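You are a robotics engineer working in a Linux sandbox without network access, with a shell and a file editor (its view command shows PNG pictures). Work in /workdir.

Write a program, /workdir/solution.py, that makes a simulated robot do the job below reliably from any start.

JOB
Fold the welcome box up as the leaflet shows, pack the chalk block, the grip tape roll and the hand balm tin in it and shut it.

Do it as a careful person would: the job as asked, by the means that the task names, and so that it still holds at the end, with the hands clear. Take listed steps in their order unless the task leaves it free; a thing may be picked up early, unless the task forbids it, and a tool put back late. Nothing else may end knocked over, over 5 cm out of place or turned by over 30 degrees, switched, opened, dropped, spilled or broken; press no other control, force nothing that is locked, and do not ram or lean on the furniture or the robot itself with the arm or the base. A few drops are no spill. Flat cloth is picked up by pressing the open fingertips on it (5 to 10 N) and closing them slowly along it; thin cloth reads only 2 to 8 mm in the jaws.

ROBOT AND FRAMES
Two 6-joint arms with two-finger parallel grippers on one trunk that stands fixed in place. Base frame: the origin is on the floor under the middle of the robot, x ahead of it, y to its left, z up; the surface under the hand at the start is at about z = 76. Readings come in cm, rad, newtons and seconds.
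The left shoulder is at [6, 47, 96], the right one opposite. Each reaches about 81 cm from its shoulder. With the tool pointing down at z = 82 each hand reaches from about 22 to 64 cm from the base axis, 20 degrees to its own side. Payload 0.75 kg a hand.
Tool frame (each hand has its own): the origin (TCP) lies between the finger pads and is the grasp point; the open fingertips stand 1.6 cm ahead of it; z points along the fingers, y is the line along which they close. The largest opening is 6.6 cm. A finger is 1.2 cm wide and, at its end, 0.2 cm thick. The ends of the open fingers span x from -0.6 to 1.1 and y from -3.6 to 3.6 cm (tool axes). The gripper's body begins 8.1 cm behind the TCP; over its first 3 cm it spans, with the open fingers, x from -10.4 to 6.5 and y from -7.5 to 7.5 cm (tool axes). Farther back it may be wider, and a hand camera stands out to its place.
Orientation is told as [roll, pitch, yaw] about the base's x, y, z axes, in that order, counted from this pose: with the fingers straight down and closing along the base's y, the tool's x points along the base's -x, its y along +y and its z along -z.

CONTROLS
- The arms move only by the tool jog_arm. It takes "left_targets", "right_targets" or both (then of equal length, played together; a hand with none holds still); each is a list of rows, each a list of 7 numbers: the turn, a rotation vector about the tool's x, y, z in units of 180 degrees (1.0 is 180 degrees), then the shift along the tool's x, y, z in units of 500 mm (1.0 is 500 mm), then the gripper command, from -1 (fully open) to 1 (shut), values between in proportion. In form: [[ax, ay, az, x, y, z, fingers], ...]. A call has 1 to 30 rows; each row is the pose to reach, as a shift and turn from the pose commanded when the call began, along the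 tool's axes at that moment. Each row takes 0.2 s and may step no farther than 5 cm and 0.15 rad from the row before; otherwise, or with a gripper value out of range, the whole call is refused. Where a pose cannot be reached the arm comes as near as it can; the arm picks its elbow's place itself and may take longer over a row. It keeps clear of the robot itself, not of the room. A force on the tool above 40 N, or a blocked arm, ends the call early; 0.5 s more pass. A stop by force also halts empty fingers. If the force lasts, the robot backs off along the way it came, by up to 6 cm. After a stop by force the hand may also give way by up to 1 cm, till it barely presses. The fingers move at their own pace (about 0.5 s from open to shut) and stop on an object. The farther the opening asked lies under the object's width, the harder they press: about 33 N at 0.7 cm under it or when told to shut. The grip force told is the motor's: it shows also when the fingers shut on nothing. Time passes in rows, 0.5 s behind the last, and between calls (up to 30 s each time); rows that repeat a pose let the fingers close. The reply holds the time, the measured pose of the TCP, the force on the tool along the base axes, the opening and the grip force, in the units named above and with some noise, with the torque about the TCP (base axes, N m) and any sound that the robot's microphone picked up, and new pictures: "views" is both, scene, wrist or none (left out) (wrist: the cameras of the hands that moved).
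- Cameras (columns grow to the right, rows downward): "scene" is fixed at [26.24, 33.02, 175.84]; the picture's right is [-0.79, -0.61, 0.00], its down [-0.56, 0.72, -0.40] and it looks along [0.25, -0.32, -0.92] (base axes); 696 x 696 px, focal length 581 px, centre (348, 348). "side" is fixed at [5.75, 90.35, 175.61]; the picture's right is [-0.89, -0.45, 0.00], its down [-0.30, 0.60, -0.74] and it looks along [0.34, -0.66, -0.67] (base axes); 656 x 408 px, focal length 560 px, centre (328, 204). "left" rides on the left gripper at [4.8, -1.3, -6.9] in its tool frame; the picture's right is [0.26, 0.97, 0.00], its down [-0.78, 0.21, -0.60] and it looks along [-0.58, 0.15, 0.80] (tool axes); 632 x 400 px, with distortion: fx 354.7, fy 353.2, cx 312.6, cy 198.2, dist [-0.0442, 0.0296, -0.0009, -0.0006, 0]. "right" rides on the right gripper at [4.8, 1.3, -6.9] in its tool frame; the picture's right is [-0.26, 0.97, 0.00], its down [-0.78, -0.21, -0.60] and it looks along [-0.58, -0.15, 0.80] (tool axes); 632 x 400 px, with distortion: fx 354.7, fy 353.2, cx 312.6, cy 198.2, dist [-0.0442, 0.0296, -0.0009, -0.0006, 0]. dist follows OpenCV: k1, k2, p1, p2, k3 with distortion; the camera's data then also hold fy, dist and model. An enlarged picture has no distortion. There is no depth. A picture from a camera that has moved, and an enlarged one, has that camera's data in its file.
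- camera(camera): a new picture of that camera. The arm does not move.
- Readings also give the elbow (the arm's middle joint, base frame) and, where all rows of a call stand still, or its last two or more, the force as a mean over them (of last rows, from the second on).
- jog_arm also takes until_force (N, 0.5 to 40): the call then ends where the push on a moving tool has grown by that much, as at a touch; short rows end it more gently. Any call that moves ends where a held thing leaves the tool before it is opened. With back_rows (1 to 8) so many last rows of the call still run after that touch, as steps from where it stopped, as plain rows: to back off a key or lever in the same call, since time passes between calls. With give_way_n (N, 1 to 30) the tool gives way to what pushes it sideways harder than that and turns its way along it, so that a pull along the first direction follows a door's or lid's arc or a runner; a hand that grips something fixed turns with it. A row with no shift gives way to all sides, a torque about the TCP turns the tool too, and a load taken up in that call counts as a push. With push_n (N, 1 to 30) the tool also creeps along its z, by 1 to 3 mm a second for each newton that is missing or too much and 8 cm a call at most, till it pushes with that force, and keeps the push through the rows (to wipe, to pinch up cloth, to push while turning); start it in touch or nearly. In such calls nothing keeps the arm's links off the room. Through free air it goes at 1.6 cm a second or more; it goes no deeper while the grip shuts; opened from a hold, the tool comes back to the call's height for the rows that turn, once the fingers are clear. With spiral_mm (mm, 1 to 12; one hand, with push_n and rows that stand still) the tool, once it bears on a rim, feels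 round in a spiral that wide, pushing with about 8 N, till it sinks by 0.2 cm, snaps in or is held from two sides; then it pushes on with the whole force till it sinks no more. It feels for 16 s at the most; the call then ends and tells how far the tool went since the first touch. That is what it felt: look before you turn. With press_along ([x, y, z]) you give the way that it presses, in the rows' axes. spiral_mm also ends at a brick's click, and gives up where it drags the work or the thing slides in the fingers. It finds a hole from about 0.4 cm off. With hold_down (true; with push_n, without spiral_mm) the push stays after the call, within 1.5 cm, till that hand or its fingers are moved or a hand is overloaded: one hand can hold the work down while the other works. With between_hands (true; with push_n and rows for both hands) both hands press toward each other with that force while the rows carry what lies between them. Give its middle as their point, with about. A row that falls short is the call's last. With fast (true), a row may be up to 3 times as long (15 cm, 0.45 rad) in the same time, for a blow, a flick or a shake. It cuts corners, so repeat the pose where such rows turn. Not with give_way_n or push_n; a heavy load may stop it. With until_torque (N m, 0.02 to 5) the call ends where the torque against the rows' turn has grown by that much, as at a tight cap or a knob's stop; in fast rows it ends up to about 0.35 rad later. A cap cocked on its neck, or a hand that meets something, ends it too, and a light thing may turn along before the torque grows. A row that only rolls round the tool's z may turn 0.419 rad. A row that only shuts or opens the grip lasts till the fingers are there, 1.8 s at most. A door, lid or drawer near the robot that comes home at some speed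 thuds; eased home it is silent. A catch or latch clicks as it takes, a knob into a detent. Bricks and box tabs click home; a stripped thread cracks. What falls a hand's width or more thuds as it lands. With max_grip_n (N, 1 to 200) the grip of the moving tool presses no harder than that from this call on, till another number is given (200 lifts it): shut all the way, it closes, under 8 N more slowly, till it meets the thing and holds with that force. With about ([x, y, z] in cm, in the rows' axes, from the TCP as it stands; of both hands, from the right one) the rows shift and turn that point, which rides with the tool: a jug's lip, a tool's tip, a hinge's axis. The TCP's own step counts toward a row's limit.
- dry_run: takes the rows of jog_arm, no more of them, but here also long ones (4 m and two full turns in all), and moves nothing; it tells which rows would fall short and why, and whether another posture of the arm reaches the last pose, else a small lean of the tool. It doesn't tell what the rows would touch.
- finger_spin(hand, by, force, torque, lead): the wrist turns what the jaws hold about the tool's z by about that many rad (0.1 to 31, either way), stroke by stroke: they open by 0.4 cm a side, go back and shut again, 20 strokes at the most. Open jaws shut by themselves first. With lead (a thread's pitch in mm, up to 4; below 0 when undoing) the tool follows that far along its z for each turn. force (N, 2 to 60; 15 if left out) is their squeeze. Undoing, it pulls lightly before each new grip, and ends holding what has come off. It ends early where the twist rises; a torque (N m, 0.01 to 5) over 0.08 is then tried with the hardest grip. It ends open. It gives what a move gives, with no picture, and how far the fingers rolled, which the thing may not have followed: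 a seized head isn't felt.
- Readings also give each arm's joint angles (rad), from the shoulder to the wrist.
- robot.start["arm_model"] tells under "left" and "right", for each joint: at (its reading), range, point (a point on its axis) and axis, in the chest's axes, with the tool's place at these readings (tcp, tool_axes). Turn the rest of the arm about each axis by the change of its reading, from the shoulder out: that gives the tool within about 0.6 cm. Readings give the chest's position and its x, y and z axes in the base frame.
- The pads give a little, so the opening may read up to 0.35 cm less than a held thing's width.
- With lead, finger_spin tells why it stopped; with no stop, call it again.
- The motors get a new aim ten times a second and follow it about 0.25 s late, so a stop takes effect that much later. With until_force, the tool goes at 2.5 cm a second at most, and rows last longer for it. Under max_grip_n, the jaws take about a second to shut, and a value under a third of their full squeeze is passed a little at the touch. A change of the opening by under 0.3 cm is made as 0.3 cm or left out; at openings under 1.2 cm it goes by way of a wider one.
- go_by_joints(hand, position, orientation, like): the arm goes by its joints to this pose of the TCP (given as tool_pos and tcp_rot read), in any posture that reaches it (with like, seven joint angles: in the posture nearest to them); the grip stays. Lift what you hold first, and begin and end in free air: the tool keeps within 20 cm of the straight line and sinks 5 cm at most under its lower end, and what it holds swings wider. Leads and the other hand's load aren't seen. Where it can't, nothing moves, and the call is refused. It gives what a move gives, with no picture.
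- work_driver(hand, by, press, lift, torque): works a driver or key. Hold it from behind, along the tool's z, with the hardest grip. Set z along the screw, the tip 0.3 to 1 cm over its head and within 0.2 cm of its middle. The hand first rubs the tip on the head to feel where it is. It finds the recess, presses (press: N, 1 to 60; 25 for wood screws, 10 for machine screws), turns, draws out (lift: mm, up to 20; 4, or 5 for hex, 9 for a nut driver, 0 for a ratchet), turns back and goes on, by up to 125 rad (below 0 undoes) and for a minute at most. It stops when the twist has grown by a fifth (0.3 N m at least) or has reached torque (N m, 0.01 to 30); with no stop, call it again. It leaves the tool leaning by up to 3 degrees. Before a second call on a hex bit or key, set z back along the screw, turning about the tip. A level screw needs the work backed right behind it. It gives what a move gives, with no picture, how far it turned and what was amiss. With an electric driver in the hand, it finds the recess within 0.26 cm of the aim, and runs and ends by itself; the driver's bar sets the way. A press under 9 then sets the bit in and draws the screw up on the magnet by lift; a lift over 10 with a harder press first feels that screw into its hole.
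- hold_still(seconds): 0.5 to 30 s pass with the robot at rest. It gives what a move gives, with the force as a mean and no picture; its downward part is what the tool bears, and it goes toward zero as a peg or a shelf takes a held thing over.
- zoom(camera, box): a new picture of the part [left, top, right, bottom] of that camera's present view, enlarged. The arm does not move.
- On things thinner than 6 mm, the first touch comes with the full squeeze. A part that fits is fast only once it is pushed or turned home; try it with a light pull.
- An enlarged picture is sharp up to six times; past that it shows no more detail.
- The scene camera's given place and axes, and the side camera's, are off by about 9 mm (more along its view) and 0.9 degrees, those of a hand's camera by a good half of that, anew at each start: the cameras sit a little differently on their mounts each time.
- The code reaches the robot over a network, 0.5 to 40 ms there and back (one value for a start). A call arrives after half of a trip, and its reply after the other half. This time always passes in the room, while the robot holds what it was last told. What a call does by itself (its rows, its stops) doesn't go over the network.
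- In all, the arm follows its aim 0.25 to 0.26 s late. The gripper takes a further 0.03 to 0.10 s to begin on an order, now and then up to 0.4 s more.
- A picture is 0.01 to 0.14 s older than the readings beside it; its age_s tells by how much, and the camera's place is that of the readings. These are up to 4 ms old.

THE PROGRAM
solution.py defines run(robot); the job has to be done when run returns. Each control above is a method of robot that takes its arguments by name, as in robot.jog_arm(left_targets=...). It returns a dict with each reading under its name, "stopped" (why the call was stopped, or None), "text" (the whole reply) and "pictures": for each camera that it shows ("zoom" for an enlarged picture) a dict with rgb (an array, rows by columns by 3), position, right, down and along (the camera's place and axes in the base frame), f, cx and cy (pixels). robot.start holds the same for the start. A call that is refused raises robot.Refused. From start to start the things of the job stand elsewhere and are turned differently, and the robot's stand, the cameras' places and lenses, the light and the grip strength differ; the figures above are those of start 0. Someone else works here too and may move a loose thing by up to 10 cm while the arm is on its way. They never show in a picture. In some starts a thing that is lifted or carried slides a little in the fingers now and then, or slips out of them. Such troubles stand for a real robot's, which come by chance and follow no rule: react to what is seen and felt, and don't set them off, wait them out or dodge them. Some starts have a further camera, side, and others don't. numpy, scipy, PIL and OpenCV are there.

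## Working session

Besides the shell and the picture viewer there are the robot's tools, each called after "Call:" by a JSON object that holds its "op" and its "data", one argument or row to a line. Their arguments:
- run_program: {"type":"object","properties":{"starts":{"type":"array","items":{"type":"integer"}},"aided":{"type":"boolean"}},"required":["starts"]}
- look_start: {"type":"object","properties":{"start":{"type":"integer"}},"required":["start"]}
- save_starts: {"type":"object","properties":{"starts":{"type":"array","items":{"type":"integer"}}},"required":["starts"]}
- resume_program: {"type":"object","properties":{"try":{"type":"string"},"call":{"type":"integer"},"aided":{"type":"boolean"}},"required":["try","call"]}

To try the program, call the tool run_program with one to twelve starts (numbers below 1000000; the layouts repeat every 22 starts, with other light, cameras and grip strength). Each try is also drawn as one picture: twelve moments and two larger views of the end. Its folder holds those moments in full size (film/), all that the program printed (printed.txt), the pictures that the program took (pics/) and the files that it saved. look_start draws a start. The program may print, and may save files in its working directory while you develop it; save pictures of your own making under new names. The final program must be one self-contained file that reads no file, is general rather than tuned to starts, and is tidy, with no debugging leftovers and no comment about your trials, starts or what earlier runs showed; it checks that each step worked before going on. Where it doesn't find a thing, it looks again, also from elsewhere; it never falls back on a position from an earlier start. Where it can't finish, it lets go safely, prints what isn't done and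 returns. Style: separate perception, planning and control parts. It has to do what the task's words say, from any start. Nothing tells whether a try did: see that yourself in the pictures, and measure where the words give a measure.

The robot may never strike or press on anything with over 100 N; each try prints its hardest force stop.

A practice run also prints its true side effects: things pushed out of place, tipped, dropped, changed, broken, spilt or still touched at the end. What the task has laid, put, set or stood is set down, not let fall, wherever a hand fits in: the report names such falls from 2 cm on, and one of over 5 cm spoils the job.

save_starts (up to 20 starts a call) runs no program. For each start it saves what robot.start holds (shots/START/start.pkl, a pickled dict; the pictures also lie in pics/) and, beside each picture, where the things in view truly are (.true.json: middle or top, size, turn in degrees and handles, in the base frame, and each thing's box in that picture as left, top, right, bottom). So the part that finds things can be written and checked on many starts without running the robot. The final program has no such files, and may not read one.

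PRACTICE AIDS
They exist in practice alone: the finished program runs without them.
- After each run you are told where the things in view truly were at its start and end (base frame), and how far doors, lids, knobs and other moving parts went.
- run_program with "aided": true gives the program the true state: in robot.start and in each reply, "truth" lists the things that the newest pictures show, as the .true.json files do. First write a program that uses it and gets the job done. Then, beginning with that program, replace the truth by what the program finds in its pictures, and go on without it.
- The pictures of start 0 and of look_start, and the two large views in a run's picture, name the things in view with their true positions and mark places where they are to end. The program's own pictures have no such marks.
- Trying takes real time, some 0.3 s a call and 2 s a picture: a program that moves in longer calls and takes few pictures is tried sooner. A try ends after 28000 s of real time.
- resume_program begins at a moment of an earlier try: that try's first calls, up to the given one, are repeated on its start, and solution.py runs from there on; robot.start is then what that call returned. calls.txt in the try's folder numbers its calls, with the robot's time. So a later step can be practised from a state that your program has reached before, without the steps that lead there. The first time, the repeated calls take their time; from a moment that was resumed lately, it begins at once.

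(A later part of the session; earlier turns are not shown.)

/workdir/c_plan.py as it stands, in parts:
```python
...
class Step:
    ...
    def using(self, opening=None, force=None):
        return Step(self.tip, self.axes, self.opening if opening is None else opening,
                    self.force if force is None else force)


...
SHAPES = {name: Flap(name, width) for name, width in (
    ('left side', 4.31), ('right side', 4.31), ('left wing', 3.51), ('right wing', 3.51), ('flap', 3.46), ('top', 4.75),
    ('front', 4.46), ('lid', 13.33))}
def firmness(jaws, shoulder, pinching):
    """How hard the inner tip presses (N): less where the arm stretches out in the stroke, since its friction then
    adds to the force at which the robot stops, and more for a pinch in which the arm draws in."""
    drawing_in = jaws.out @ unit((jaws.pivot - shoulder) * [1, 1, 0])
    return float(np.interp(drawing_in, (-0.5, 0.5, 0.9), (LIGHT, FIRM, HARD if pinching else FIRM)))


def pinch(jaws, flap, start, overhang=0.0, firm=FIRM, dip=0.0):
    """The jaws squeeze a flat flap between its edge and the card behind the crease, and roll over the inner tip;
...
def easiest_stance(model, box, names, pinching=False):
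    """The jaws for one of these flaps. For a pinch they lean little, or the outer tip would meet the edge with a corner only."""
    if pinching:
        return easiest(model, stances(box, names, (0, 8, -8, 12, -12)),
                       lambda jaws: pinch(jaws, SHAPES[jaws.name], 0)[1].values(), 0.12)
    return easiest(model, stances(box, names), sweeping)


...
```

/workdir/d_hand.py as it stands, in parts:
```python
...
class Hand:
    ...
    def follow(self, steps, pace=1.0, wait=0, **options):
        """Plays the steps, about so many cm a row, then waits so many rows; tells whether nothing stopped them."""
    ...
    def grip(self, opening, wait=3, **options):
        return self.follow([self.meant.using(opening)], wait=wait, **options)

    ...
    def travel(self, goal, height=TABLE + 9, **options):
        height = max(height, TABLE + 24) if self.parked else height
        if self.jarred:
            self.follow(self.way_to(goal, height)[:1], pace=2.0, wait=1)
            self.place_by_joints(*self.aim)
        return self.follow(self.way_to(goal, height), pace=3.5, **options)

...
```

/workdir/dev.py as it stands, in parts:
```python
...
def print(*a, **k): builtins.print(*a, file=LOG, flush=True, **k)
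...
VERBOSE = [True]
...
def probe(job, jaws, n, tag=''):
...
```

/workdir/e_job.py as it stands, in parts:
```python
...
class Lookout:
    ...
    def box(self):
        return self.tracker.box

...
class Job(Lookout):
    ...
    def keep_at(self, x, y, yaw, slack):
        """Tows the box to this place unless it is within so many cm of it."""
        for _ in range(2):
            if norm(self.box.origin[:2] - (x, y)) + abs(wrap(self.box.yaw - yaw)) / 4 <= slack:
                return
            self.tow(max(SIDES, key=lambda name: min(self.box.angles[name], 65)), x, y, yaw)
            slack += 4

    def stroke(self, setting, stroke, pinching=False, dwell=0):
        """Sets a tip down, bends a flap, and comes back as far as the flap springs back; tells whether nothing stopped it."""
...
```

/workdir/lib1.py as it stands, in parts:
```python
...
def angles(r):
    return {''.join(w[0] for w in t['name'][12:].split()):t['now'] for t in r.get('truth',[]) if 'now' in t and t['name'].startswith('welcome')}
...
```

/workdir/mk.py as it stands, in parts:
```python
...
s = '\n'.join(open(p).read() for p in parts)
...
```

```bash
cd /workdir && sed -n "1,/STAGE fold_front/p" runs/090_start100/log.txt | grep  "inner=\|top=\|front=\|>>\|STAGE\|TROUB" | cut -c1-200 | head -20; echo; grep -i "inner\|wall top\|front wall" runs/090_start100/printed.txt | cut -c1-300 | head; ls runs/090_start100 | grep -v "^k\|^o[0-9]\|^s[0-9]"
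```

```text
== STAGE find_blank 0 t0
== STAGE fold_sides 19 t49
  >> 34 stopped in row 1 (left hand): the held thing left the tool; the commanded pose is now the measured one
  >> 54 stopped in row 13 (left hand): the held thing left the tool; the commanded pose is now the measured one
  >> 85 stopped in row 3 (left hand): the force on the tool passed its limit at 40 N (the readings are from after the stop); the commanded pose is now the measured one
  >> 108 stopped in row 19 (left hand): the held thing left the tool; the commanded pose is now the measured one
== STAGE fold_ears 129 t308
== STAGE fold_front 175 t416

calls.txt
film
film.png
log.pkl
log.txt
pics
printed.txt
solution.py
```

```bash
cd /workdir && for d in runs/0[6-8]*_start*; do [ -f $d/log.txt ] || continue; l=$(sed -n '/STAGE fold_front/,/STAGE roll_over/p' $d/log.txt | grep 'note bent' | head -1 | grep -o 'inner=[0-9]*\|top=[0-9]*' | sort | tr '\n' ' '); [ -n "$l" ] && echo -n "${d#runs/}:$l| " | sed 's/_start/s/; s/inner=/i/; s/top=/t/'; done; echo
```

```text
069s11:i14 t47 | 069s14:i15 t46 | 069s3:i15 t46 | 069s7:i15 t46 | 071s1:i15 t46 | 071s10:i15 t46 | 071s13:i15 t46 | 071s14:i15 t46 | 071s19:i15 t44 | 071s2:i15 t46 | 071s20:i15 t48 | 071s3:i14 t47 | 071s4:i15 t45 | 071s5:i15 t46 | 071s6:i15 t46 | 071s9:i15 t46 | 074s22:i14 t46 | 074s27:i15 t47 | 074s29:i15 t46 | 074s30:i15 t46 | 074s32:i15 t45 | 074s33:i15 t42 | 074s34:i15 t48 | 074s37:i15 t46 | 074s38:i15 t46 | 074s39:i15 t46 | 074s40:i15 t48 | 074s43:i15 t47 | 075s45:i15 t47 | 075s46:i15 t46 | 075s47:i15 t46 | 075s48:i15 t46 | 075s49:i16 t45 | 075s50:i15 t46 | 075s55:i15 t46 | 075s57:i15 t46 | 075s58:i15 t45 | 075s63:i15 t47 | 075s64:i16 t44 | 084s66:i15 t45 | 084s67:i15 t45 | 084s68:i15 t47 | 084s69:i15 t47 | 084s70:i15 t46 | 084s71:i16 t44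 | 084s72:i15 t47 | 084s73:i15 t46 | 084s74:i15 t46 | 084s75:i15 t43 | 084s76:i15 t41 | 084s77:i16 t45 | 089s81:i16 t46 | 089s85:i15 t46 | 089s88:i15 t46 | 089s90:i15 t48 | 089s91:i15 t46 | 089s92:i15 t46 | 089s93:i15 t47 | 089s94:i15 t46 | 089s95:i15 t47 | 089s96:i15 t46 | 089s97:i15 t47 | 089s98:i16 t43 | 
```

```bash
cd /workdir && sed -n "/STAGE fold_sides/,/STAGE fold_front/p" runs/090_start100/log.txt | grep -v " lag " | sed 's/see left ok \[[ 0-9]*\]//; s/the commanded.*//' | cut -c1-170 | head -50; python3 - <<'E'
import re
for l in open('/workdir/runs/090_start100/log.txt'):
    pass
E
```

```text
== STAGE fold_sides 19 t49
24 note bent to 57 [49.6, 24.3, 76.1] -34.0 0 ls=59
29 t78  [ 50.1  23.8 -34.6] ls=19 | true [49.7, 24.2] -34.0  ls=20
  >> 34 stopped in row 1 (left hand): the held thing left the tool; 
35 note bent to 83 [49.7, 24.2, 76.1] -34.0 0 ls=90
41 t102  [ 51.6  23.1 -33.4] ls=45 | true [51.1, 23.5] -33.0  ls=45
49 t121  [44.9 29.3  0.1] ls=47 | true [44.4, 29.6] 1.0  ls=46
  >> 54 stopped in row 13 (left hand): the held thing left the tool; 
55 note bent to 146 [44.4, 29.7, 76.1] 1.0 0 ls=135 lfe=-2 lbe=-2
61 t145  [49.1 29.7  4.2] ls=74 | true [48.6, 30.2] 5.0  ls=73
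69 t163  [41.3 29.9 -0.2] ls=73 | true [40.7, 30.2] 1.0  ls=73
75 note bent to 146 [40.7, 30.2, 76.1] 0.0 0 ls=139 lfe=-7 lbe=-7
81 t195  [41.8 29.9  0. ] ls=83 | true [41.3, 30.3] 1.0  ls=83
  >> 85 stopped in row 3 (left hand): the force on the tool passed its limit at 40 N (the readings are from after the stop); 
86 note bent to 57 [40.8, 30.3, 76.1] 0.0 0 ls=83
92 t218  [41.3 30.  -0.1] ls=83 rs=2 | true [40.8, 30.3] 0.0  ls=83
97 note bent to 56 [40.2, 30.3, 76.1] 1.0 0 rs=58 ls=83
102 t246  [40.3 30.  -0.1] ls=83 rs=26 | true [39.8, 30.3] 0.0  rs=26 ls=83
104 t251  [40.3 30.  -0.2] ls=83 rs=26 | true [39.8, 30.3] 0.0  rs=26 ls=83
  >> 108 stopped in row 19 (left hand): the held thing left the tool; 
109 note bent to 92 [38.5, 30.3, 76.2] 1.0 0 rs=68 ls=83
115 t272  [38.7 30.1  0. ] ls=83 rs=40 | true [38.2, 30.4] 1.0  rs=41 ls=83
117 t276  [38.7 30.1  0. ] ls=83 rs=41 | true [38.2, 30.4] 1.0  rs=41 ls=83
123 note bent to 146 [37.9, 30.4, 76.1] 1.0 0 rs=135 ls=83
129 t308  [37.8 30.1 -0.4] ls=83 rs=80 | true [37.3, 30.3] 0.0  rs=80 ls=83
== STAGE fold_ears 129 t308
135 note bent to 145 [36.9, 31.7, 76.1] 13.0 0 lfe=144 ls=79 rs=80
140 t335  [37.2 31.9 11.1] ls=79 lfe=78 rs=80 | true [36.7, 32.1] 12.0  lfe=77 ls=79 rs=80
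147 note bent to 145 [36.7, 32.1, 76.1] 12.0 0 lbe=133 ls=78 lfe=77 rs=80
152 t366  [37.1 31.4 11.5] ls=77 lfe=79 lbe=71 rs=81 | true [36.6, 31.6] 12.0  lbe=71 ls=77 rs=80 lfe=76
159 note bent to 145 [36.6, 31.5, 76.1] 12.0 0 rfe=130 rs=72 lfe=76 ls=77 lbe=70
164 t394  [37.3 31.8 12.1] ls=77 lfe=78 lbe=71 rs=71 rfe=69 | true [36.8, 32.1] 13.0  rfe=69 rs=71 lfe=76 ls=77 lbe=70
170 note bent to 145 [36.9, 32.1, 76.1] 14.0 0 rbe=145 rs=66 rfe=69 lbe=70 ls=77 lfe=76
175 t416  [37.7 31.5 12.7] ls=77 lfe=78? lbe=71 rs=67 rfe=69 rbe=78 | true [37.1, 31.8] 13.0  rbe=78 rs=66 lbe=70 rfe=68 ls=77 lfe=76
== STAGE fold_front 175 t416
```

View /workdir/runs/090_start100/film.png

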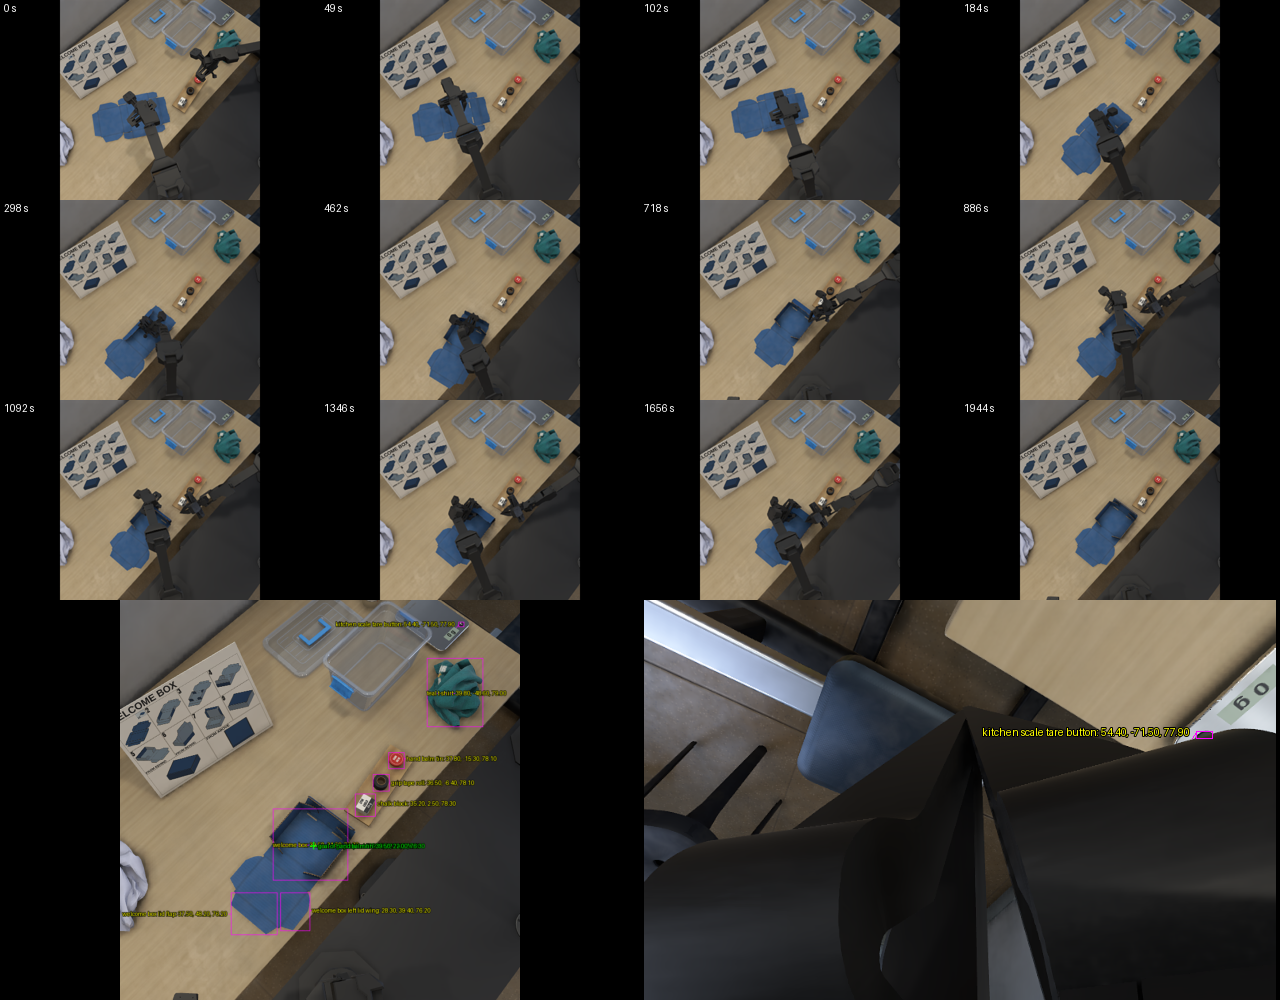

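```bash
cd /workdir && sed -n "/STAGE roll_over/,/STAGE fold_lid/p" runs/090_start109/log.txt | grep -v " lag " | sed 's/[lr][b]e=[0-9]*?\? \?//g; s/\[[ 0-9]*\] \[/[/; s/the commanded.*//; s/(the readings.*//' | cut -c1-190 | head -70
```

```text
== STAGE roll_over 258 t644
266 t662 see left ok [40.3 22.   6.4] front=48 top=77 ls=83 lfe=77 rs=73 rfe=69 | true [39.9, 22.1] 7.0  ls=83 lfe=80 top=78 front=46 rs=72 rfe=71
274 t685 see left ok [40.2 21.7  5.7] front=45 top=76 ls=84 lfe=77 rs=79 rfe=76 | true [40.0, 21.8] 6.0  ls=83 lfe=79 top=78 rs=80 front=43 rfe=76
279 t700 see right ok d[-0.61 -1.11  0.34] [40.5 22.   6.2] front=43 top=78 ls=83 lfe=80 rs=80 rfe=75 | true [40.0, 21.8] 6.0  lfe=79 top=78 front=43 ls=83 rfe=76 rs=80 
281 t704 see right ok d[0.38 0.47 0.35] [40.3 21.8  5.9] front=43 top=78 ls=83 lfe=79 rs=80 rfe=75 | true [40.0, 21.8] 6.0  lfe=79 ls=83 top=78 front=43 rfe=76 rs=80 
284 t712 see right ok d[ 0.3   0.25 -0.58] [40.2 21.6  5.6] front=43 top=78 ls=83 lfe=79 rs=80 rfe=75 | true [40.0, 21.8] 6.0  top=78 front=42 lfe=79 rfe=76 ls=83 rs=80 
286 t719 see right ok d[ 0.01 -0.02  0.  ] [40.2 21.5  5.6] front=43 top=79 ls=83 lfe=79 rs=80 rfe=75 | true [40.0, 21.8] 6.0  lfe=79 ls=83 top=78 front=42 rfe=76 rs=80 
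288 t724 see right ok d[ 0.01  0.03 -0.04] [40.2 21.6  5.6] front=43 top=79 ls=83 lfe=79 rs=81 rfe=75 | true [40.0, 21.8] 6.0  top=78 lfe=79 front=42 rfe=76 ls=83 rs=80 
290 t727 see right ok d[-0.01 -0.01  0.01] [40.2 21.6  5.6] front=43 top=79 ls=83 lfe=79 rs=81 rfe=75 | true [40.0, 21.8] 6.0  lfe=79 top=78 front=42 ls=83 rfe=76 rs=80 
297 note held [40.0, 21.8, 76.1] 6.0 0 rfe=109 top=72 front=87 rs=78 lfe=104 ls=81 
300 note pressing [40.0, 21.7, 76.1] 6.0 0 inner=15 rfe=92 top=98 lfe=95 front=90 ls=92 rs=90 
304 note above [40.1, 20.9, 76.1] 8.0 0 lfe=92 ls=92 top=99 inner=15 front=90 rfe=90 rs=90 
306 note wide [40.1, 20.9, 76.1] 8.0 0 top=99 inner=16 rfe=90 front=90 lfe=90 ls=92 rs=90 
308 note on it [39.8, 21.1, 76.1] 11.0 0 inner=16 top=99 rfe=90 front=91 lfe=90 ls=92 rs=91 
  >> 312 stopped in row 2 (left hand): the held thing left the tool; 
315 note down [39.9, 21.6, 76.1] 8.0 0 inner=46 front=90 rfe=90 top=99 rs=91 lfe=90 ls=92 
327 note squeezed 1.38 [40.1, 22.1, 76.2] 7.0 0 front=89 inner=100 rfe=90 top=72 lfe=90 rs=90 ls=91 
336 t814 see left ok [40.3 21.9  6.3] front=89 top=83? inner=97? ls=91 lfe=78? rs=91 rfe=78 | true [40.1, 22.1] 7.0  top=73 lfe=90 inner=100 ls=91 front=89 rfe=90 rs=90 
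  >> 345 stopped in row 13 (left hand): the force on the tool passed its limit at 48 N 
346 note held [40.5, 22.6, 78.1] 10.0 14 inner=40 rfe=89 front=86 top=60 rs=87 lfe=109 ls=86 back=11 lid=3
349 note pressing [40.0, 24.7, 76.1] 10.0 0 inner=49 lfe=87 rfe=86 top=69 front=56 ls=89 rs=89 back=2
355 note above [40.0, 24.7, 76.1] 10.0 0 lfe=88 inner=51 top=69 ls=90 front=56 rfe=88 rs=90 back=2 
357 note wide [40.0, 24.7, 76.2] 10.0 0 top=65 inner=56 lfe=88 front=57 rfe=88 ls=90 rs=90 back=2
359 note on it [40.5, 24.4, 76.1] 7.0 0 inner=60 top=62 lfe=88 front=57 rfe=88 ls=90 rs=90 back=2
366 t884 see left ok [40.7 24.4  6.4] front=53 top=72? inner=48? ls=89 lfe=79? rs=90 rfe=78? | true [40.5, 24.6] 7.0  inner=51 top=68 lfe=87 front=54 ls=89 rfe=87 rs=89 back=2
374 t903 see left ok [40.1 22.1  5.9] front=53 top=73? inner=47? ls=89 lfe=79? rs=89 rfe=78? | true [39.9, 22.3] 7.0  ls=89 inner=51 back=2 lfe=86 top=68 front=54 rs=89 rfe=86
384 note held [39.9, 22.3, 76.1] 7.0 0 inner=46 rfe=90 top=72 front=86 rs=86 lfe=90 ls=86 back=2 
387 note pressing [39.9, 22.3, 76.1] 7.0 0 inner=56 lfe=89 rfe=89 top=77 front=87 ls=87 rs=87 back=2
391 note above [39.9, 22.3, 76.1] 7.0 0 lfe=89 ls=88 top=77 inner=56 front=86 rfe=89 rs=88 back=2 
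393 note wide [39.9, 22.3, 76.1] 7.0 0 top=77 lfe=89 inner=56 rfe=89 front=86 ls=88 rs=88 back=2
395 note on it [39.9, 22.4, 76.1] 7.0 0 inner=56 lfe=89 top=77 rfe=89 front=86 ls=88 rs=88 back=2
402 note down [39.5, 22.3, 76.1] 9.0 0 inner=59 rfe=89 front=88 top=88 rs=89 lfe=89 ls=89 back=2 
408 note squeezed 0.83 [40.0, 22.3, 76.3] 7.0 1 front=90 inner=106 rfe=90 top=74 lfe=90 rs=88 ls=88 back=2 
  >> 409 heard: click, click
415 t989 see left ok [40.2 22.   6.5] front=89 top=88 inner=92 ls=89 lfe=90 rs=89 rfe=90 | true [40.0, 22.2] 7.0  ls=89 top=82 lfe=90 inner=96 front=89 back=2 rs=89 rfe=90
== STAGE fold_lid_flaps 415 t989
```

```bash
cd /workdir && for d in runs/07[1-9]_start* runs/08[0-9]_start* runs/090_start*; do [ -f $d/log.txt ] || continue; l=$(sed -n '/STAGE roll_over/,/STAGE fold_lid/p' $d/log.txt | grep -o 'note held\|squeezed [0-9.]*\|click' | sed 's/note held/H/; s/squeezed //; s/click/c/' | tr '\n' ' '); case "$l" in "H 0."[78]?" c c ") ;; "") ;; *) echo "${d#runs/}: $l" | cut -c1-150;; esac; done
```

```text
071_start10: H 0.96 
071_start13: H 0.96 c c 
071_start19: H 0.00 H 0.81 c c 
071_start5: H 1.08 H 0.81 c c 
084_start69: H 1.71 H 0.83 c c 
084_start72: H 0.83 0.83 c c 
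084_start74: H H 0.85 c c 
089_start91: H 2.27 H 0.83 c c 
089_start96: H c c 0.82 
090_start100: H 0.81 2.65 0.00 0.00 0.00 H H 0.30 c H 2.62 H 3.02 H 2.92 c H 2.81 H 2.51 H 0.38 c c 
090_start101: H 0.81 0.84 0.84 c c 
090_start103: H 0.84 0.84 c c 
090_start109: H 1.38 H H 0.83 c c 
```

```bash
cd /workdir && cat mk.py; cat e.py; sed -n 120,200p dev.py; ls runs/090_start100/s*.pkl | sed 's/.*\/s//; s/.pkl//' | tr '\n' ' '; sed -n 173,182p runs/090_start100/calls.txt | cut -c1-120
```

```text
import sys, base64, zlib, re
parts = ['a_geo.py', 'b_see.py', 'c_plan.py', 'd_hand.py', 'e_job.py']
s = '\n'.join(open(p).read() for p in parts)
if sys.argv[1:] != ['final']:
    s += open('dev.py').read() + '\n\n' + open('e.py').read()
    if len(sys.argv) > 2:
        s += '\nRESUME_AT = %s\nRESUME = %r\n' % (sys.argv[-1], base64.b64encode(zlib.compress(open('%s/s%03d.pkl' % (sys.argv[1], int(sys.argv[2])), 'rb').read())).decode())
else:
    s = s.replace("\n    def note(self, what, camera='left'):\n        pass\n", '')
    s = re.sub(r'; self\.note\(.*\)$', '', s, flags=re.M)
    s = re.sub(r'^ *self\.note\(.*\)\n', '', s, flags=re.M)
    s = re.sub(r'^ *self\.drawing = .*\n', '', s, flags=re.M)
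    assert 'note(' not in s and 'self.drawing' not in s
open('solution.py', 'w').write(s); compile(s, 'solution.py', 'exec')
def trial(job): whole(job); overview(job)
    for h in (job.left, job.right):
        h.reply = SPY.start; h.opening = OPEN; h.place_by_joints(*h.model.read_pose(SPY.start))
    job.tracker.expect(truth_box(job), 0.5, stirred=1.0); job.inspect(job.box.at(0, -3))
_inspect = Job.inspect
def inspect(self, *a, **k):
    _inspect(self, *a, **k); save(self, None)
Job.inspect = inspect
def multi(job, what, cams=('side', 'scene', 'left'), names=('back', 'lid', 'flap', 'left wing', 'right wing', 'top')):
    ang, tb = {}, None
    for cam in cams:
        r = SPY.camera(camera=cam); ang.update(true_angles(r))
        tb = next((t for t in r.get('truth', []) if t['name'] == 'welcome box'), tb)
        if cam == cams[0]: n = SPY.n; cv2.imwrite('k%03d.jpg' % n, r['pictures'][cam]['rgb'][:, :, ::-1].copy())
    print('%d note %s' % (n, what), *([tb['centre'], tb['yaw'], tb['tilt']] if tb else []), ' '.join('%s=%.0f' % (SHORT[k], ang[k]) for k in names if k in ang))
Job.multi = multi

_attempt = Job.attempt
def attempt(self, stage):
    print('== STAGE', stage.__name__, SPY.n, 't%.0f' % SPY.t); save(self, None) if self.left.aim else 0
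    return _attempt(self, stage)
Job.attempt = attempt
_sight = Job.sight
def sight(self, view, name, near, spread, *more):
    g = _sight(self, view, name, near, spread, *more); im = view.rgb[:, :, ::-1].copy()
    t = [t for t in SPY.last.get('truth', []) if t['name'] == name]
    if g: cv2.polylines(im, [np.round(cv2.convexHull(view.project(self.tracker.pose_of(view), g.corners).astype('f4')) * 16).astype('i4')], True, (0, 255, 0), 1, cv2.LINE_AA, 4)
    cv2.imwrite('g%03d%s.jpg' % (SPY.n, name[0]), im); pickle.dump((view.rgb, view.hidden, view.focal, view.centre, self.tracker.pose_of(view), near, spread), open('g%03d%s.pkl' % (SPY.n, name[0]), 'wb'))
    print(SPY.n, 'sight', view.camera, name[:5], *((g.place, '%.0f' % g.yaw + ' T%d' % g.tumble * bool(g.tumble), 'box', ((g.place - self.box.origin) @ self.box.axes)[:2]) if g else ('NONE',)), *(('| true', t[0]['centre'], t[0]['yaw'], t[0]['tilt'] or '') if t else ()))
    return g
Job.sight = sight
019 029 041 049 061 069 081 092 104 117 129 140 152 164 175 187 199 211 224 248 266 274 282 395 403 431 479 487 492 500 508 570 578 627 676 684 689 697 705 767 775 824 867 875 173 414.0 s jog_arm
174 416.4 s jog_arm
175 416.4 s camera
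176 419.9 s jog_arm
177 422.8 s jog_arm
178 429.4 s jog_arm
179 434.1 s jog_arm
180 434.2 s camera
181 436.9 s jog_arm
182 438.5 s jog_arm
```

```bash
cd /workdir && sed -n '/^class Tracker/,/^class TableMap/p' b_see.py | head -230
```

```text
class Tracker:
    """One estimate, with its covariance, of the cameras' and the arms' errors and of the box."""

    PARTS = {'left': slice(0, 18), 'right': slice(18, 36), 'scene': slice(36, 42)}
    POSE, ANGLES, SIZE = slice(42, 45), slice(45, 45 + len(FLAPS)), 45 + len(FLAPS)

    def __init__(self, models, box):
        self.models = models
        joints, mount = [0.03, 0.02, 0.02, 0.06, 0.04, 0.04], [0.45] * 3 + [0.007] * 3
        spread = (joints + [0.01, 0.01, 0.3, 0.005, 0.005, 1e-4] + mount + joints + [0.5, 0.5, 0.3, 0.005, 0.005, 0.01]
                  + mount + [0.9] * 3 + [0.015] * 3 + [2.0, 2.0, 4.0] + [0.05] * len(FLAPS))
        self.state, self.cover = self.holding(np.zeros(self.SIZE), box), np.diag(np.square(spread))
        self.support, self.strayed, self.loose, self.locked = {}, 0.0, [], ()

    @property
    def box(self):
        return self.box_of(self.state)

    def box_of(self, state):
        return Box(*state[self.POSE], dict(zip(FLAPS, state[self.ANGLES])))

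    def holding(self, state, box):
        return np.r_[state[:self.POSE.start], box.origin[:2], box.yaw, [box.angles[name] for name in FLAPS]]

    def doubt(self, name):
        i = self.ANGLES.start + FLAPS.index(name)
        return math.sqrt(self.cover[i, i])

    def expect(self, box, shift=0.0, loose=(), stirred=0.0):
        """The box should now be like this, give or take a shift and a little at each crease. Each loose entry
        names creases that bend together, and the least and the most that they may stand at."""
        self.state, self.strayed = self.holding(self.state, box), math.hypot(self.strayed, shift)
        self.loose += [entry for entry in loose if entry not in self.loose]
        unknown = [name for names, _, _ in loose for name in names]
        more = [10 if name in unknown else 0 if name in self.locked else stirred if box.angles[name] > 3 else stirred / 5
                for name in FLAPS]
        self.cover += np.diag(np.square([0.0] * self.POSE.start + [shift, shift, 3 * shift] + more))

    def lock(self, angles):
        """These creases are held fast from now on."""
        self.state, self.locked = self.holding(self.state, self.box.bent(angles)), tuple(angles)
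        self.loose = [entry for entry in self.loose if entry[0][0] not in angles]
        for name in angles:
            i = self.ANGLES.start + FLAPS.index(name)
            self.cover[i], self.cover[:, i], self.cover[i, i] = 0, 0, 0.5 ** 2

    def view_of(self, camera, picture, reply=None):
        """A picture, ready for use, with the joints at which a hand's camera took it."""
        view = View(picture)
        view.camera, view.joints = camera, None
        if camera in self.models:
            view.joints = self.models[camera].picture_joints(picture, reply)
            view.hide_fingers(self.pose_of(view), self.models[camera].tool(view.joints), reply[camera + '_grip_width'])
        return view

    def pose_of(self, view, state=None):
        """Where the camera truly stood; a longer state ends with a wobble of this one picture."""
        state = self.state if state is None else state
        error = state[self.PARTS[view.camera]]
        if view.joints is None:
            place, axes = view.given[0] + error[:3], turn(error[3:]) @ view.given[1]
        else:
            place, axes = self.models[view.camera].camera(view.joints, error)
        wobble = state[self.SIZE:] if len(state) > self.SIZE else np.zeros(6)
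        return place + wobble[:3], turn(wobble[3:]) @ axes

    def slopes(self, view, state, names, points, normals):
        """How far each point moves along its normal in the picture for a change of each part of the state."""
        box, pose = self.box_of(state), self.pose_of(view, state)
        local = (points - pose[0]) @ pose[1]
        depth = np.maximum(local[:, 2:], 0.1)
        pull = np.c_[normals, -(normals * local[:, :2]).sum(1, keepdims=True) / depth] * view.focal[0] / depth
        pull = pull @ pose[1].T
        by_camera = -np.c_[pull, np.cross(points - pose[0], pull)]
        slopes = np.zeros((len(points), self.SIZE + 6))
        slopes[:, self.SIZE:] = by_camera
        for i in range(self.PARTS[view.camera].start, self.PARTS[view.camera].stop):
            place, axes = self.pose_of(view, state + 1e-4 * (np.arange(len(state)) == i))
            small = axes @ pose[1].T
            slopes[:, i] = by_camera @ np.r_[place - pose[0], small[2, 1], small[0, 2], small[1, 0]] / 1e-4
        slopes[:, self.POSE] = np.c_[pull[:, :2], np.radians(np.cross(points - box.origin, pull)[:, 2])]
        for i, flap in enumerate(FLAPS, self.ANGLES.start):
            carried = np.isin(names, carried_by([flap]))
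            pivot, axis, _ = box.crease(flap)
            slopes[carried, i] = np.radians(np.cross(points[carried] - pivot, pull[carried]) @ axis)
        return slopes

    def fit(self, view, guess, names, radii):
        """Draws the estimate, from a guess, onto these panels' borders, seeking them within ever fewer pixels."""
        prior, state = np.r_[guess[:self.SIZE], np.zeros(6)], np.r_[guess, np.zeros(6)][:self.SIZE + 6]
        prior[:self.POSE.start] = self.state[:self.POSE.start]
        cover = np.diag(np.r_[np.zeros(self.SIZE), [0.03 ** 2] * 3, [0.0015 ** 2] * 3])
        cover[:self.SIZE, :self.SIZE] = self.cover
        known = np.linalg.inv(cover)
        for i, widest in enumerate(radii):
            pose, box = self.pose_of(view, state), self.box_of(state)
            if i % 2 == 0:
                outline = Outline(view, pose, box, names)
            if not len(outline.names):
                return state, self.cover, {}
            points, pixels, normals = outline.drawn(view, pose, box)
            slopes = self.slopes(view, state, outline.names, points, normals)
            radius = np.minimum(3 + 3 * np.sqrt(((slopes @ cover) * slopes).sum(1)), widest)
            offsets, found = blue_ends(view, pixels, normals, radius)
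            scale, change = np.maximum(radius / 5, 0.7), np.zeros(len(state))
            for _ in range(5):
                weights = found / (4 * (scale ** 2 + (offsets - slopes @ change) ** 2))
                system = known + slopes.T @ (slopes * weights[:, None])
                change = np.linalg.solve(system, slopes.T @ (weights * offsets) - known @ (state - prior))
            state = state + change
        shown = (sample(view.hidden, np.stack([pixels - 4 * normals, pixels + 4 * normals], 1), 1) == 0).all(1)
        met = shown & found & (np.abs(offsets - slopes @ change) < 1.5)
        self.drawing = pixels, shown, met
        return state, np.linalg.inv(system)[:self.SIZE, :self.SIZE], {
            name: np.array([met[outline.names == name].sum(), shown[outline.names == name].sum()]) for name in PANELS}

    def observe(self, view):
        """Takes a picture in if the estimate can be made to explain it, and tells whether. Loose creases that it
        doesn't show stay loose."""
        guess, radii = self.state, (45, 32, 22, 14, 9, 6, 4, 3)
        if self.strayed > 0.7:
            turns = np.arange(-1, 1.01, 0.1) * 9 * self.strayed
            guess = self.holding(guess, TableMap(view, self.pose_of(view)).find(self.box, turns, self.strayed))
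        if self.loose:
            moving = carried_by([name for names, _, _ in self.loose for name in names])
            guess, radii = self.fit(view, guess, [name for name in PANELS if name not in moving], radii)[0], radii[4:]
            ranges = [np.arange(least, most + 1, 2.5 * len(self.loose) / len(names)) for names, least, most in self.loose]
            choices = [{name: angle for (names, _, _), angle in zip(self.loose, angles) for name in names}
                       for angles in itertools.product(*ranges)]
            box = self.box_of(guess)
            guess[:self.SIZE] = self.holding(guess, box.bent(likeliest_bend(view, self.pose_of(view, guess), box, choices)))
        state, cover, self.support = self.fit(view, guess, list(PANELS), radii)
        if not self.borne_out(PANELS, 30) or not all(self.borne_out(carried_by(names), 0) for names, _, _ in self.loose):
            return False
        self.loose = [entry for entry in self.loose if not self.borne_out(carried_by(entry[0]), 6)]
        self.state, self.cover, self.strayed = state[:self.SIZE], cover, 0.0
        self.expect(self.box, loose=self.loose)
        for hand, model in self.models.items():
            model.error = self.state[self.PARTS[hand]].copy()
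        return True

    def borne_out(self, names, least):
        """Whether the last picture showed these panels' borders where the estimate has them."""
        met, shown = sum((self.support.get(name, 0) for name in names), np.zeros(2))
        return met >= max(least, 0.55 * shown)
```

```bash
cd /workdir && cp e.py e_whole.py && cat > e.py <<'E'
def trial(job):
    VERBOSE[0] = False
    job.keep_at(41, 33, 0, 0.5)
    model = job.left.model
    jaws = easiest_stance(model, job.box, ['top'], True)
    print(jaws.facing, jaws.lean, firmness(jaws, model.shoulder, True))
    job.stroke(*pinch(jaws, SHAPES['top'], 0, 0, firmness(jaws, model.shoulder, True), 0), pinching=True)
E
python3 mk.py runs/090_start100 175
```

```text
(no output)
```

Call:
{"op": "resume_program", "data": {
  "try": "090_start100",
  "call": 175,
  "aided": true
}}

```text
start 100: the program ran to its end; ended at 459 s after 18 calls; force stops 1, the hardest at 40 N; side effects: none; picture: runs/091_start100/film.png
truly, at the start (base frame, cm): welcome box middle [48.8, 24.9, 76.1], turned -34.0 degrees; chalk block middle [35.2, 2.5, 78.3], turned -78.0 degrees; welcome box inside top [48.9, 25.0, 76.3], turned -34.0 degrees; grip tape roll middle [36.5, -6.4, 78.1], turned -82.0 degrees; hand balm tin middle [37.8, -15.3, 78.1], turned -82.0 degrees; welcome box left side middle [39.9, 31.0, 76.1], turned to 0.0 degrees (shut 90.0, open 0.0); goods board middle [36.5, -6.4, 76.4], turned -82.0 degrees; welcome box left front ear middle [34.5, 23.1, 76.1], turned to -0.0 degrees (shut 90.0, open 0.0); welcome box left back ear middle [45.1, 38.6, 76.1], turned to 0.0 degrees (shut 90.0, open 0.0); welcome box front wall middle [43.5, 17.2, 76.1], turned to -0.0 degrees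 (shut 90.0, open 0.0); welcome box back wall middle [54.1, 32.6, 76.1], turned to -0.0 degrees (shut 90.0, open 0.0); welcome box wall top middle [42.1, 15.1, 76.1], turned to 0.0 degrees (shut 90.0, open 0.0); welcome box inner wall middle [40.8, 13.1, 76.1], turned to 0.0 degrees (shut 90.0, open 0.0); welcome box left lid wing middle [51.1, 45.6, 76.1], turned to 0.0 degrees (shut 90.0, open 0.0); welcome box right side middle [57.7, 18.8, 76.1], turned to -0.0 degrees (shut 90.0, open 0.0); welcome box lid middle [59.0, 39.8, 76.1], turned to -0.0 degrees (shut 90.0, open 0.0)
truly, at the end (base frame, cm): welcome box middle [40.5, 34.5, 76.2], turned 0.0 degrees; chalk block middle [35.2, 2.5, 78.3], turned -78.0 degrees; welcome box inside top [40.5, 34.7, 76.3], turned 0.0 degrees; grip tape roll middle [36.5, -6.4, 78.1], turned -82.0 degrees; hand balm tin middle [37.8, -15.3, 78.1], turned -82.0 degrees; welcome box inner wall middle [40.4, 20.4, 77.0], turned to -1.1 degrees (shut 90.0, open 0.0); welcome box wall top middle [40.4, 22.7, 76.3], turned to 18.5 degrees (shut 90.0, open 0.0); welcome box front wall middle [40.5, 25.2, 76.1], turned to -0.0 degrees (shut 90.0, open 0.0); welcome box right front ear middle [47.7, 26.6, 79.1], turned to 68.3 degrees (shut 90.0, open 0.0); welcome box left front ear middle [34.2, 27.1, 78.6], turned to 76.2 degrees (shut 90.0, open 0.0); welcome box right side middle [50.1, 34.4, 78.1], turned to 66.1 degrees (shut 90.0, open 0.0); welcome box left side middle [31.6, 34.6, 78.3], turned to 83.5 degrees (shut 90.0, open 0.0); welcome box right back ear middle [47.9, 41.8, 79.1], turned to 77.6 degrees (shut 90.0, open 0.0); welcome box left back ear middle [34.0, 42.2, 78.5], turned to 70.2 degrees (shut 90.0,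 open 0.0); welcome box back wall middle [40.6, 43.8, 76.2], turned to -0.0 degrees (shut 90.0, open 0.0); welcome box lid middle [40.7, 52.6, 76.1], turned to 0.0 degrees (shut 90.0, open 0.0)
truly, parts that move: welcome box left side turns from 90 (shut) to 0 (open) degrees: 0 at the start, 0 to 140 on the way, 83.5 at the end; welcome box left front ear turns from 90 (shut) to 0 (open) degrees: -0 at the start, -9 to 144.5 on the way, 76.2 at the end; welcome box left back ear turns from 90 (shut) to 0 (open) degrees: 0 at the start, -9.1 to 133 on the way, 70.2 at the end; welcome box front wall turns from 90 (shut) to 0 (open) degrees: -0 at the start, -0.1 to 0.3 on the way, -0 at the end; welcome box back wall turns from 90 (shut) to 0 (open) degrees: -0 at the start, -0.3 to 0.2 on the way, -0 at the end; welcome box wall top turns from 90 (shut) to 0 (open) degrees: 0 at the start, 0 to 46.9 on the way, 18.5 at the end; welcome box inner wall turns from 90 (shut) to 0 (open) degrees: 0 at the start, -1.1 to 14.9 on the way, -1.1 at the end; welcome box left lid wing turns from 90 (shut) to 0 (open) degrees: 0 at the start, 0 to 0.2 on the way, 0.2 at the end
```

```bash
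cd /workdir && cat > e.py <<'E'
def trial(job):
    model, hand = job.left.model, job.left
    jaws = easiest_stance(model, job.box, ['top'], True)
    firm = firmness(jaws, model.shoulder, True)
    print(jaws.facing, jaws.lean, firm, job.box.angles['top'], job.box.angles['front'])
    setting, stroke = pinch(jaws, SHAPES['top'], max(job.box.angles['top'], 0), 0, firm, 0)
    hand.travel(setting[0], job.box.height + 2)
    N = ('top', 'inner', 'front')
    hand.follow(setting[1:], pace=0.4, wait=1); probe(job, jaws, N, 'set')
    hand.grip(0, wait=5, max_grip_n=8); probe(job, jaws, N, 'grip')
    VERBOSE[0] = False
    steps = list(stroke.values())
    for i in range(0, len(steps), 2):
        hand.follow([s.using(0) for s in steps[i:i + 2]]); probe(job, jaws, N, 'a%d' % list(stroke)[i])
E
python3 mk.py runs/090_start100 175
```

```text
(no output)
```

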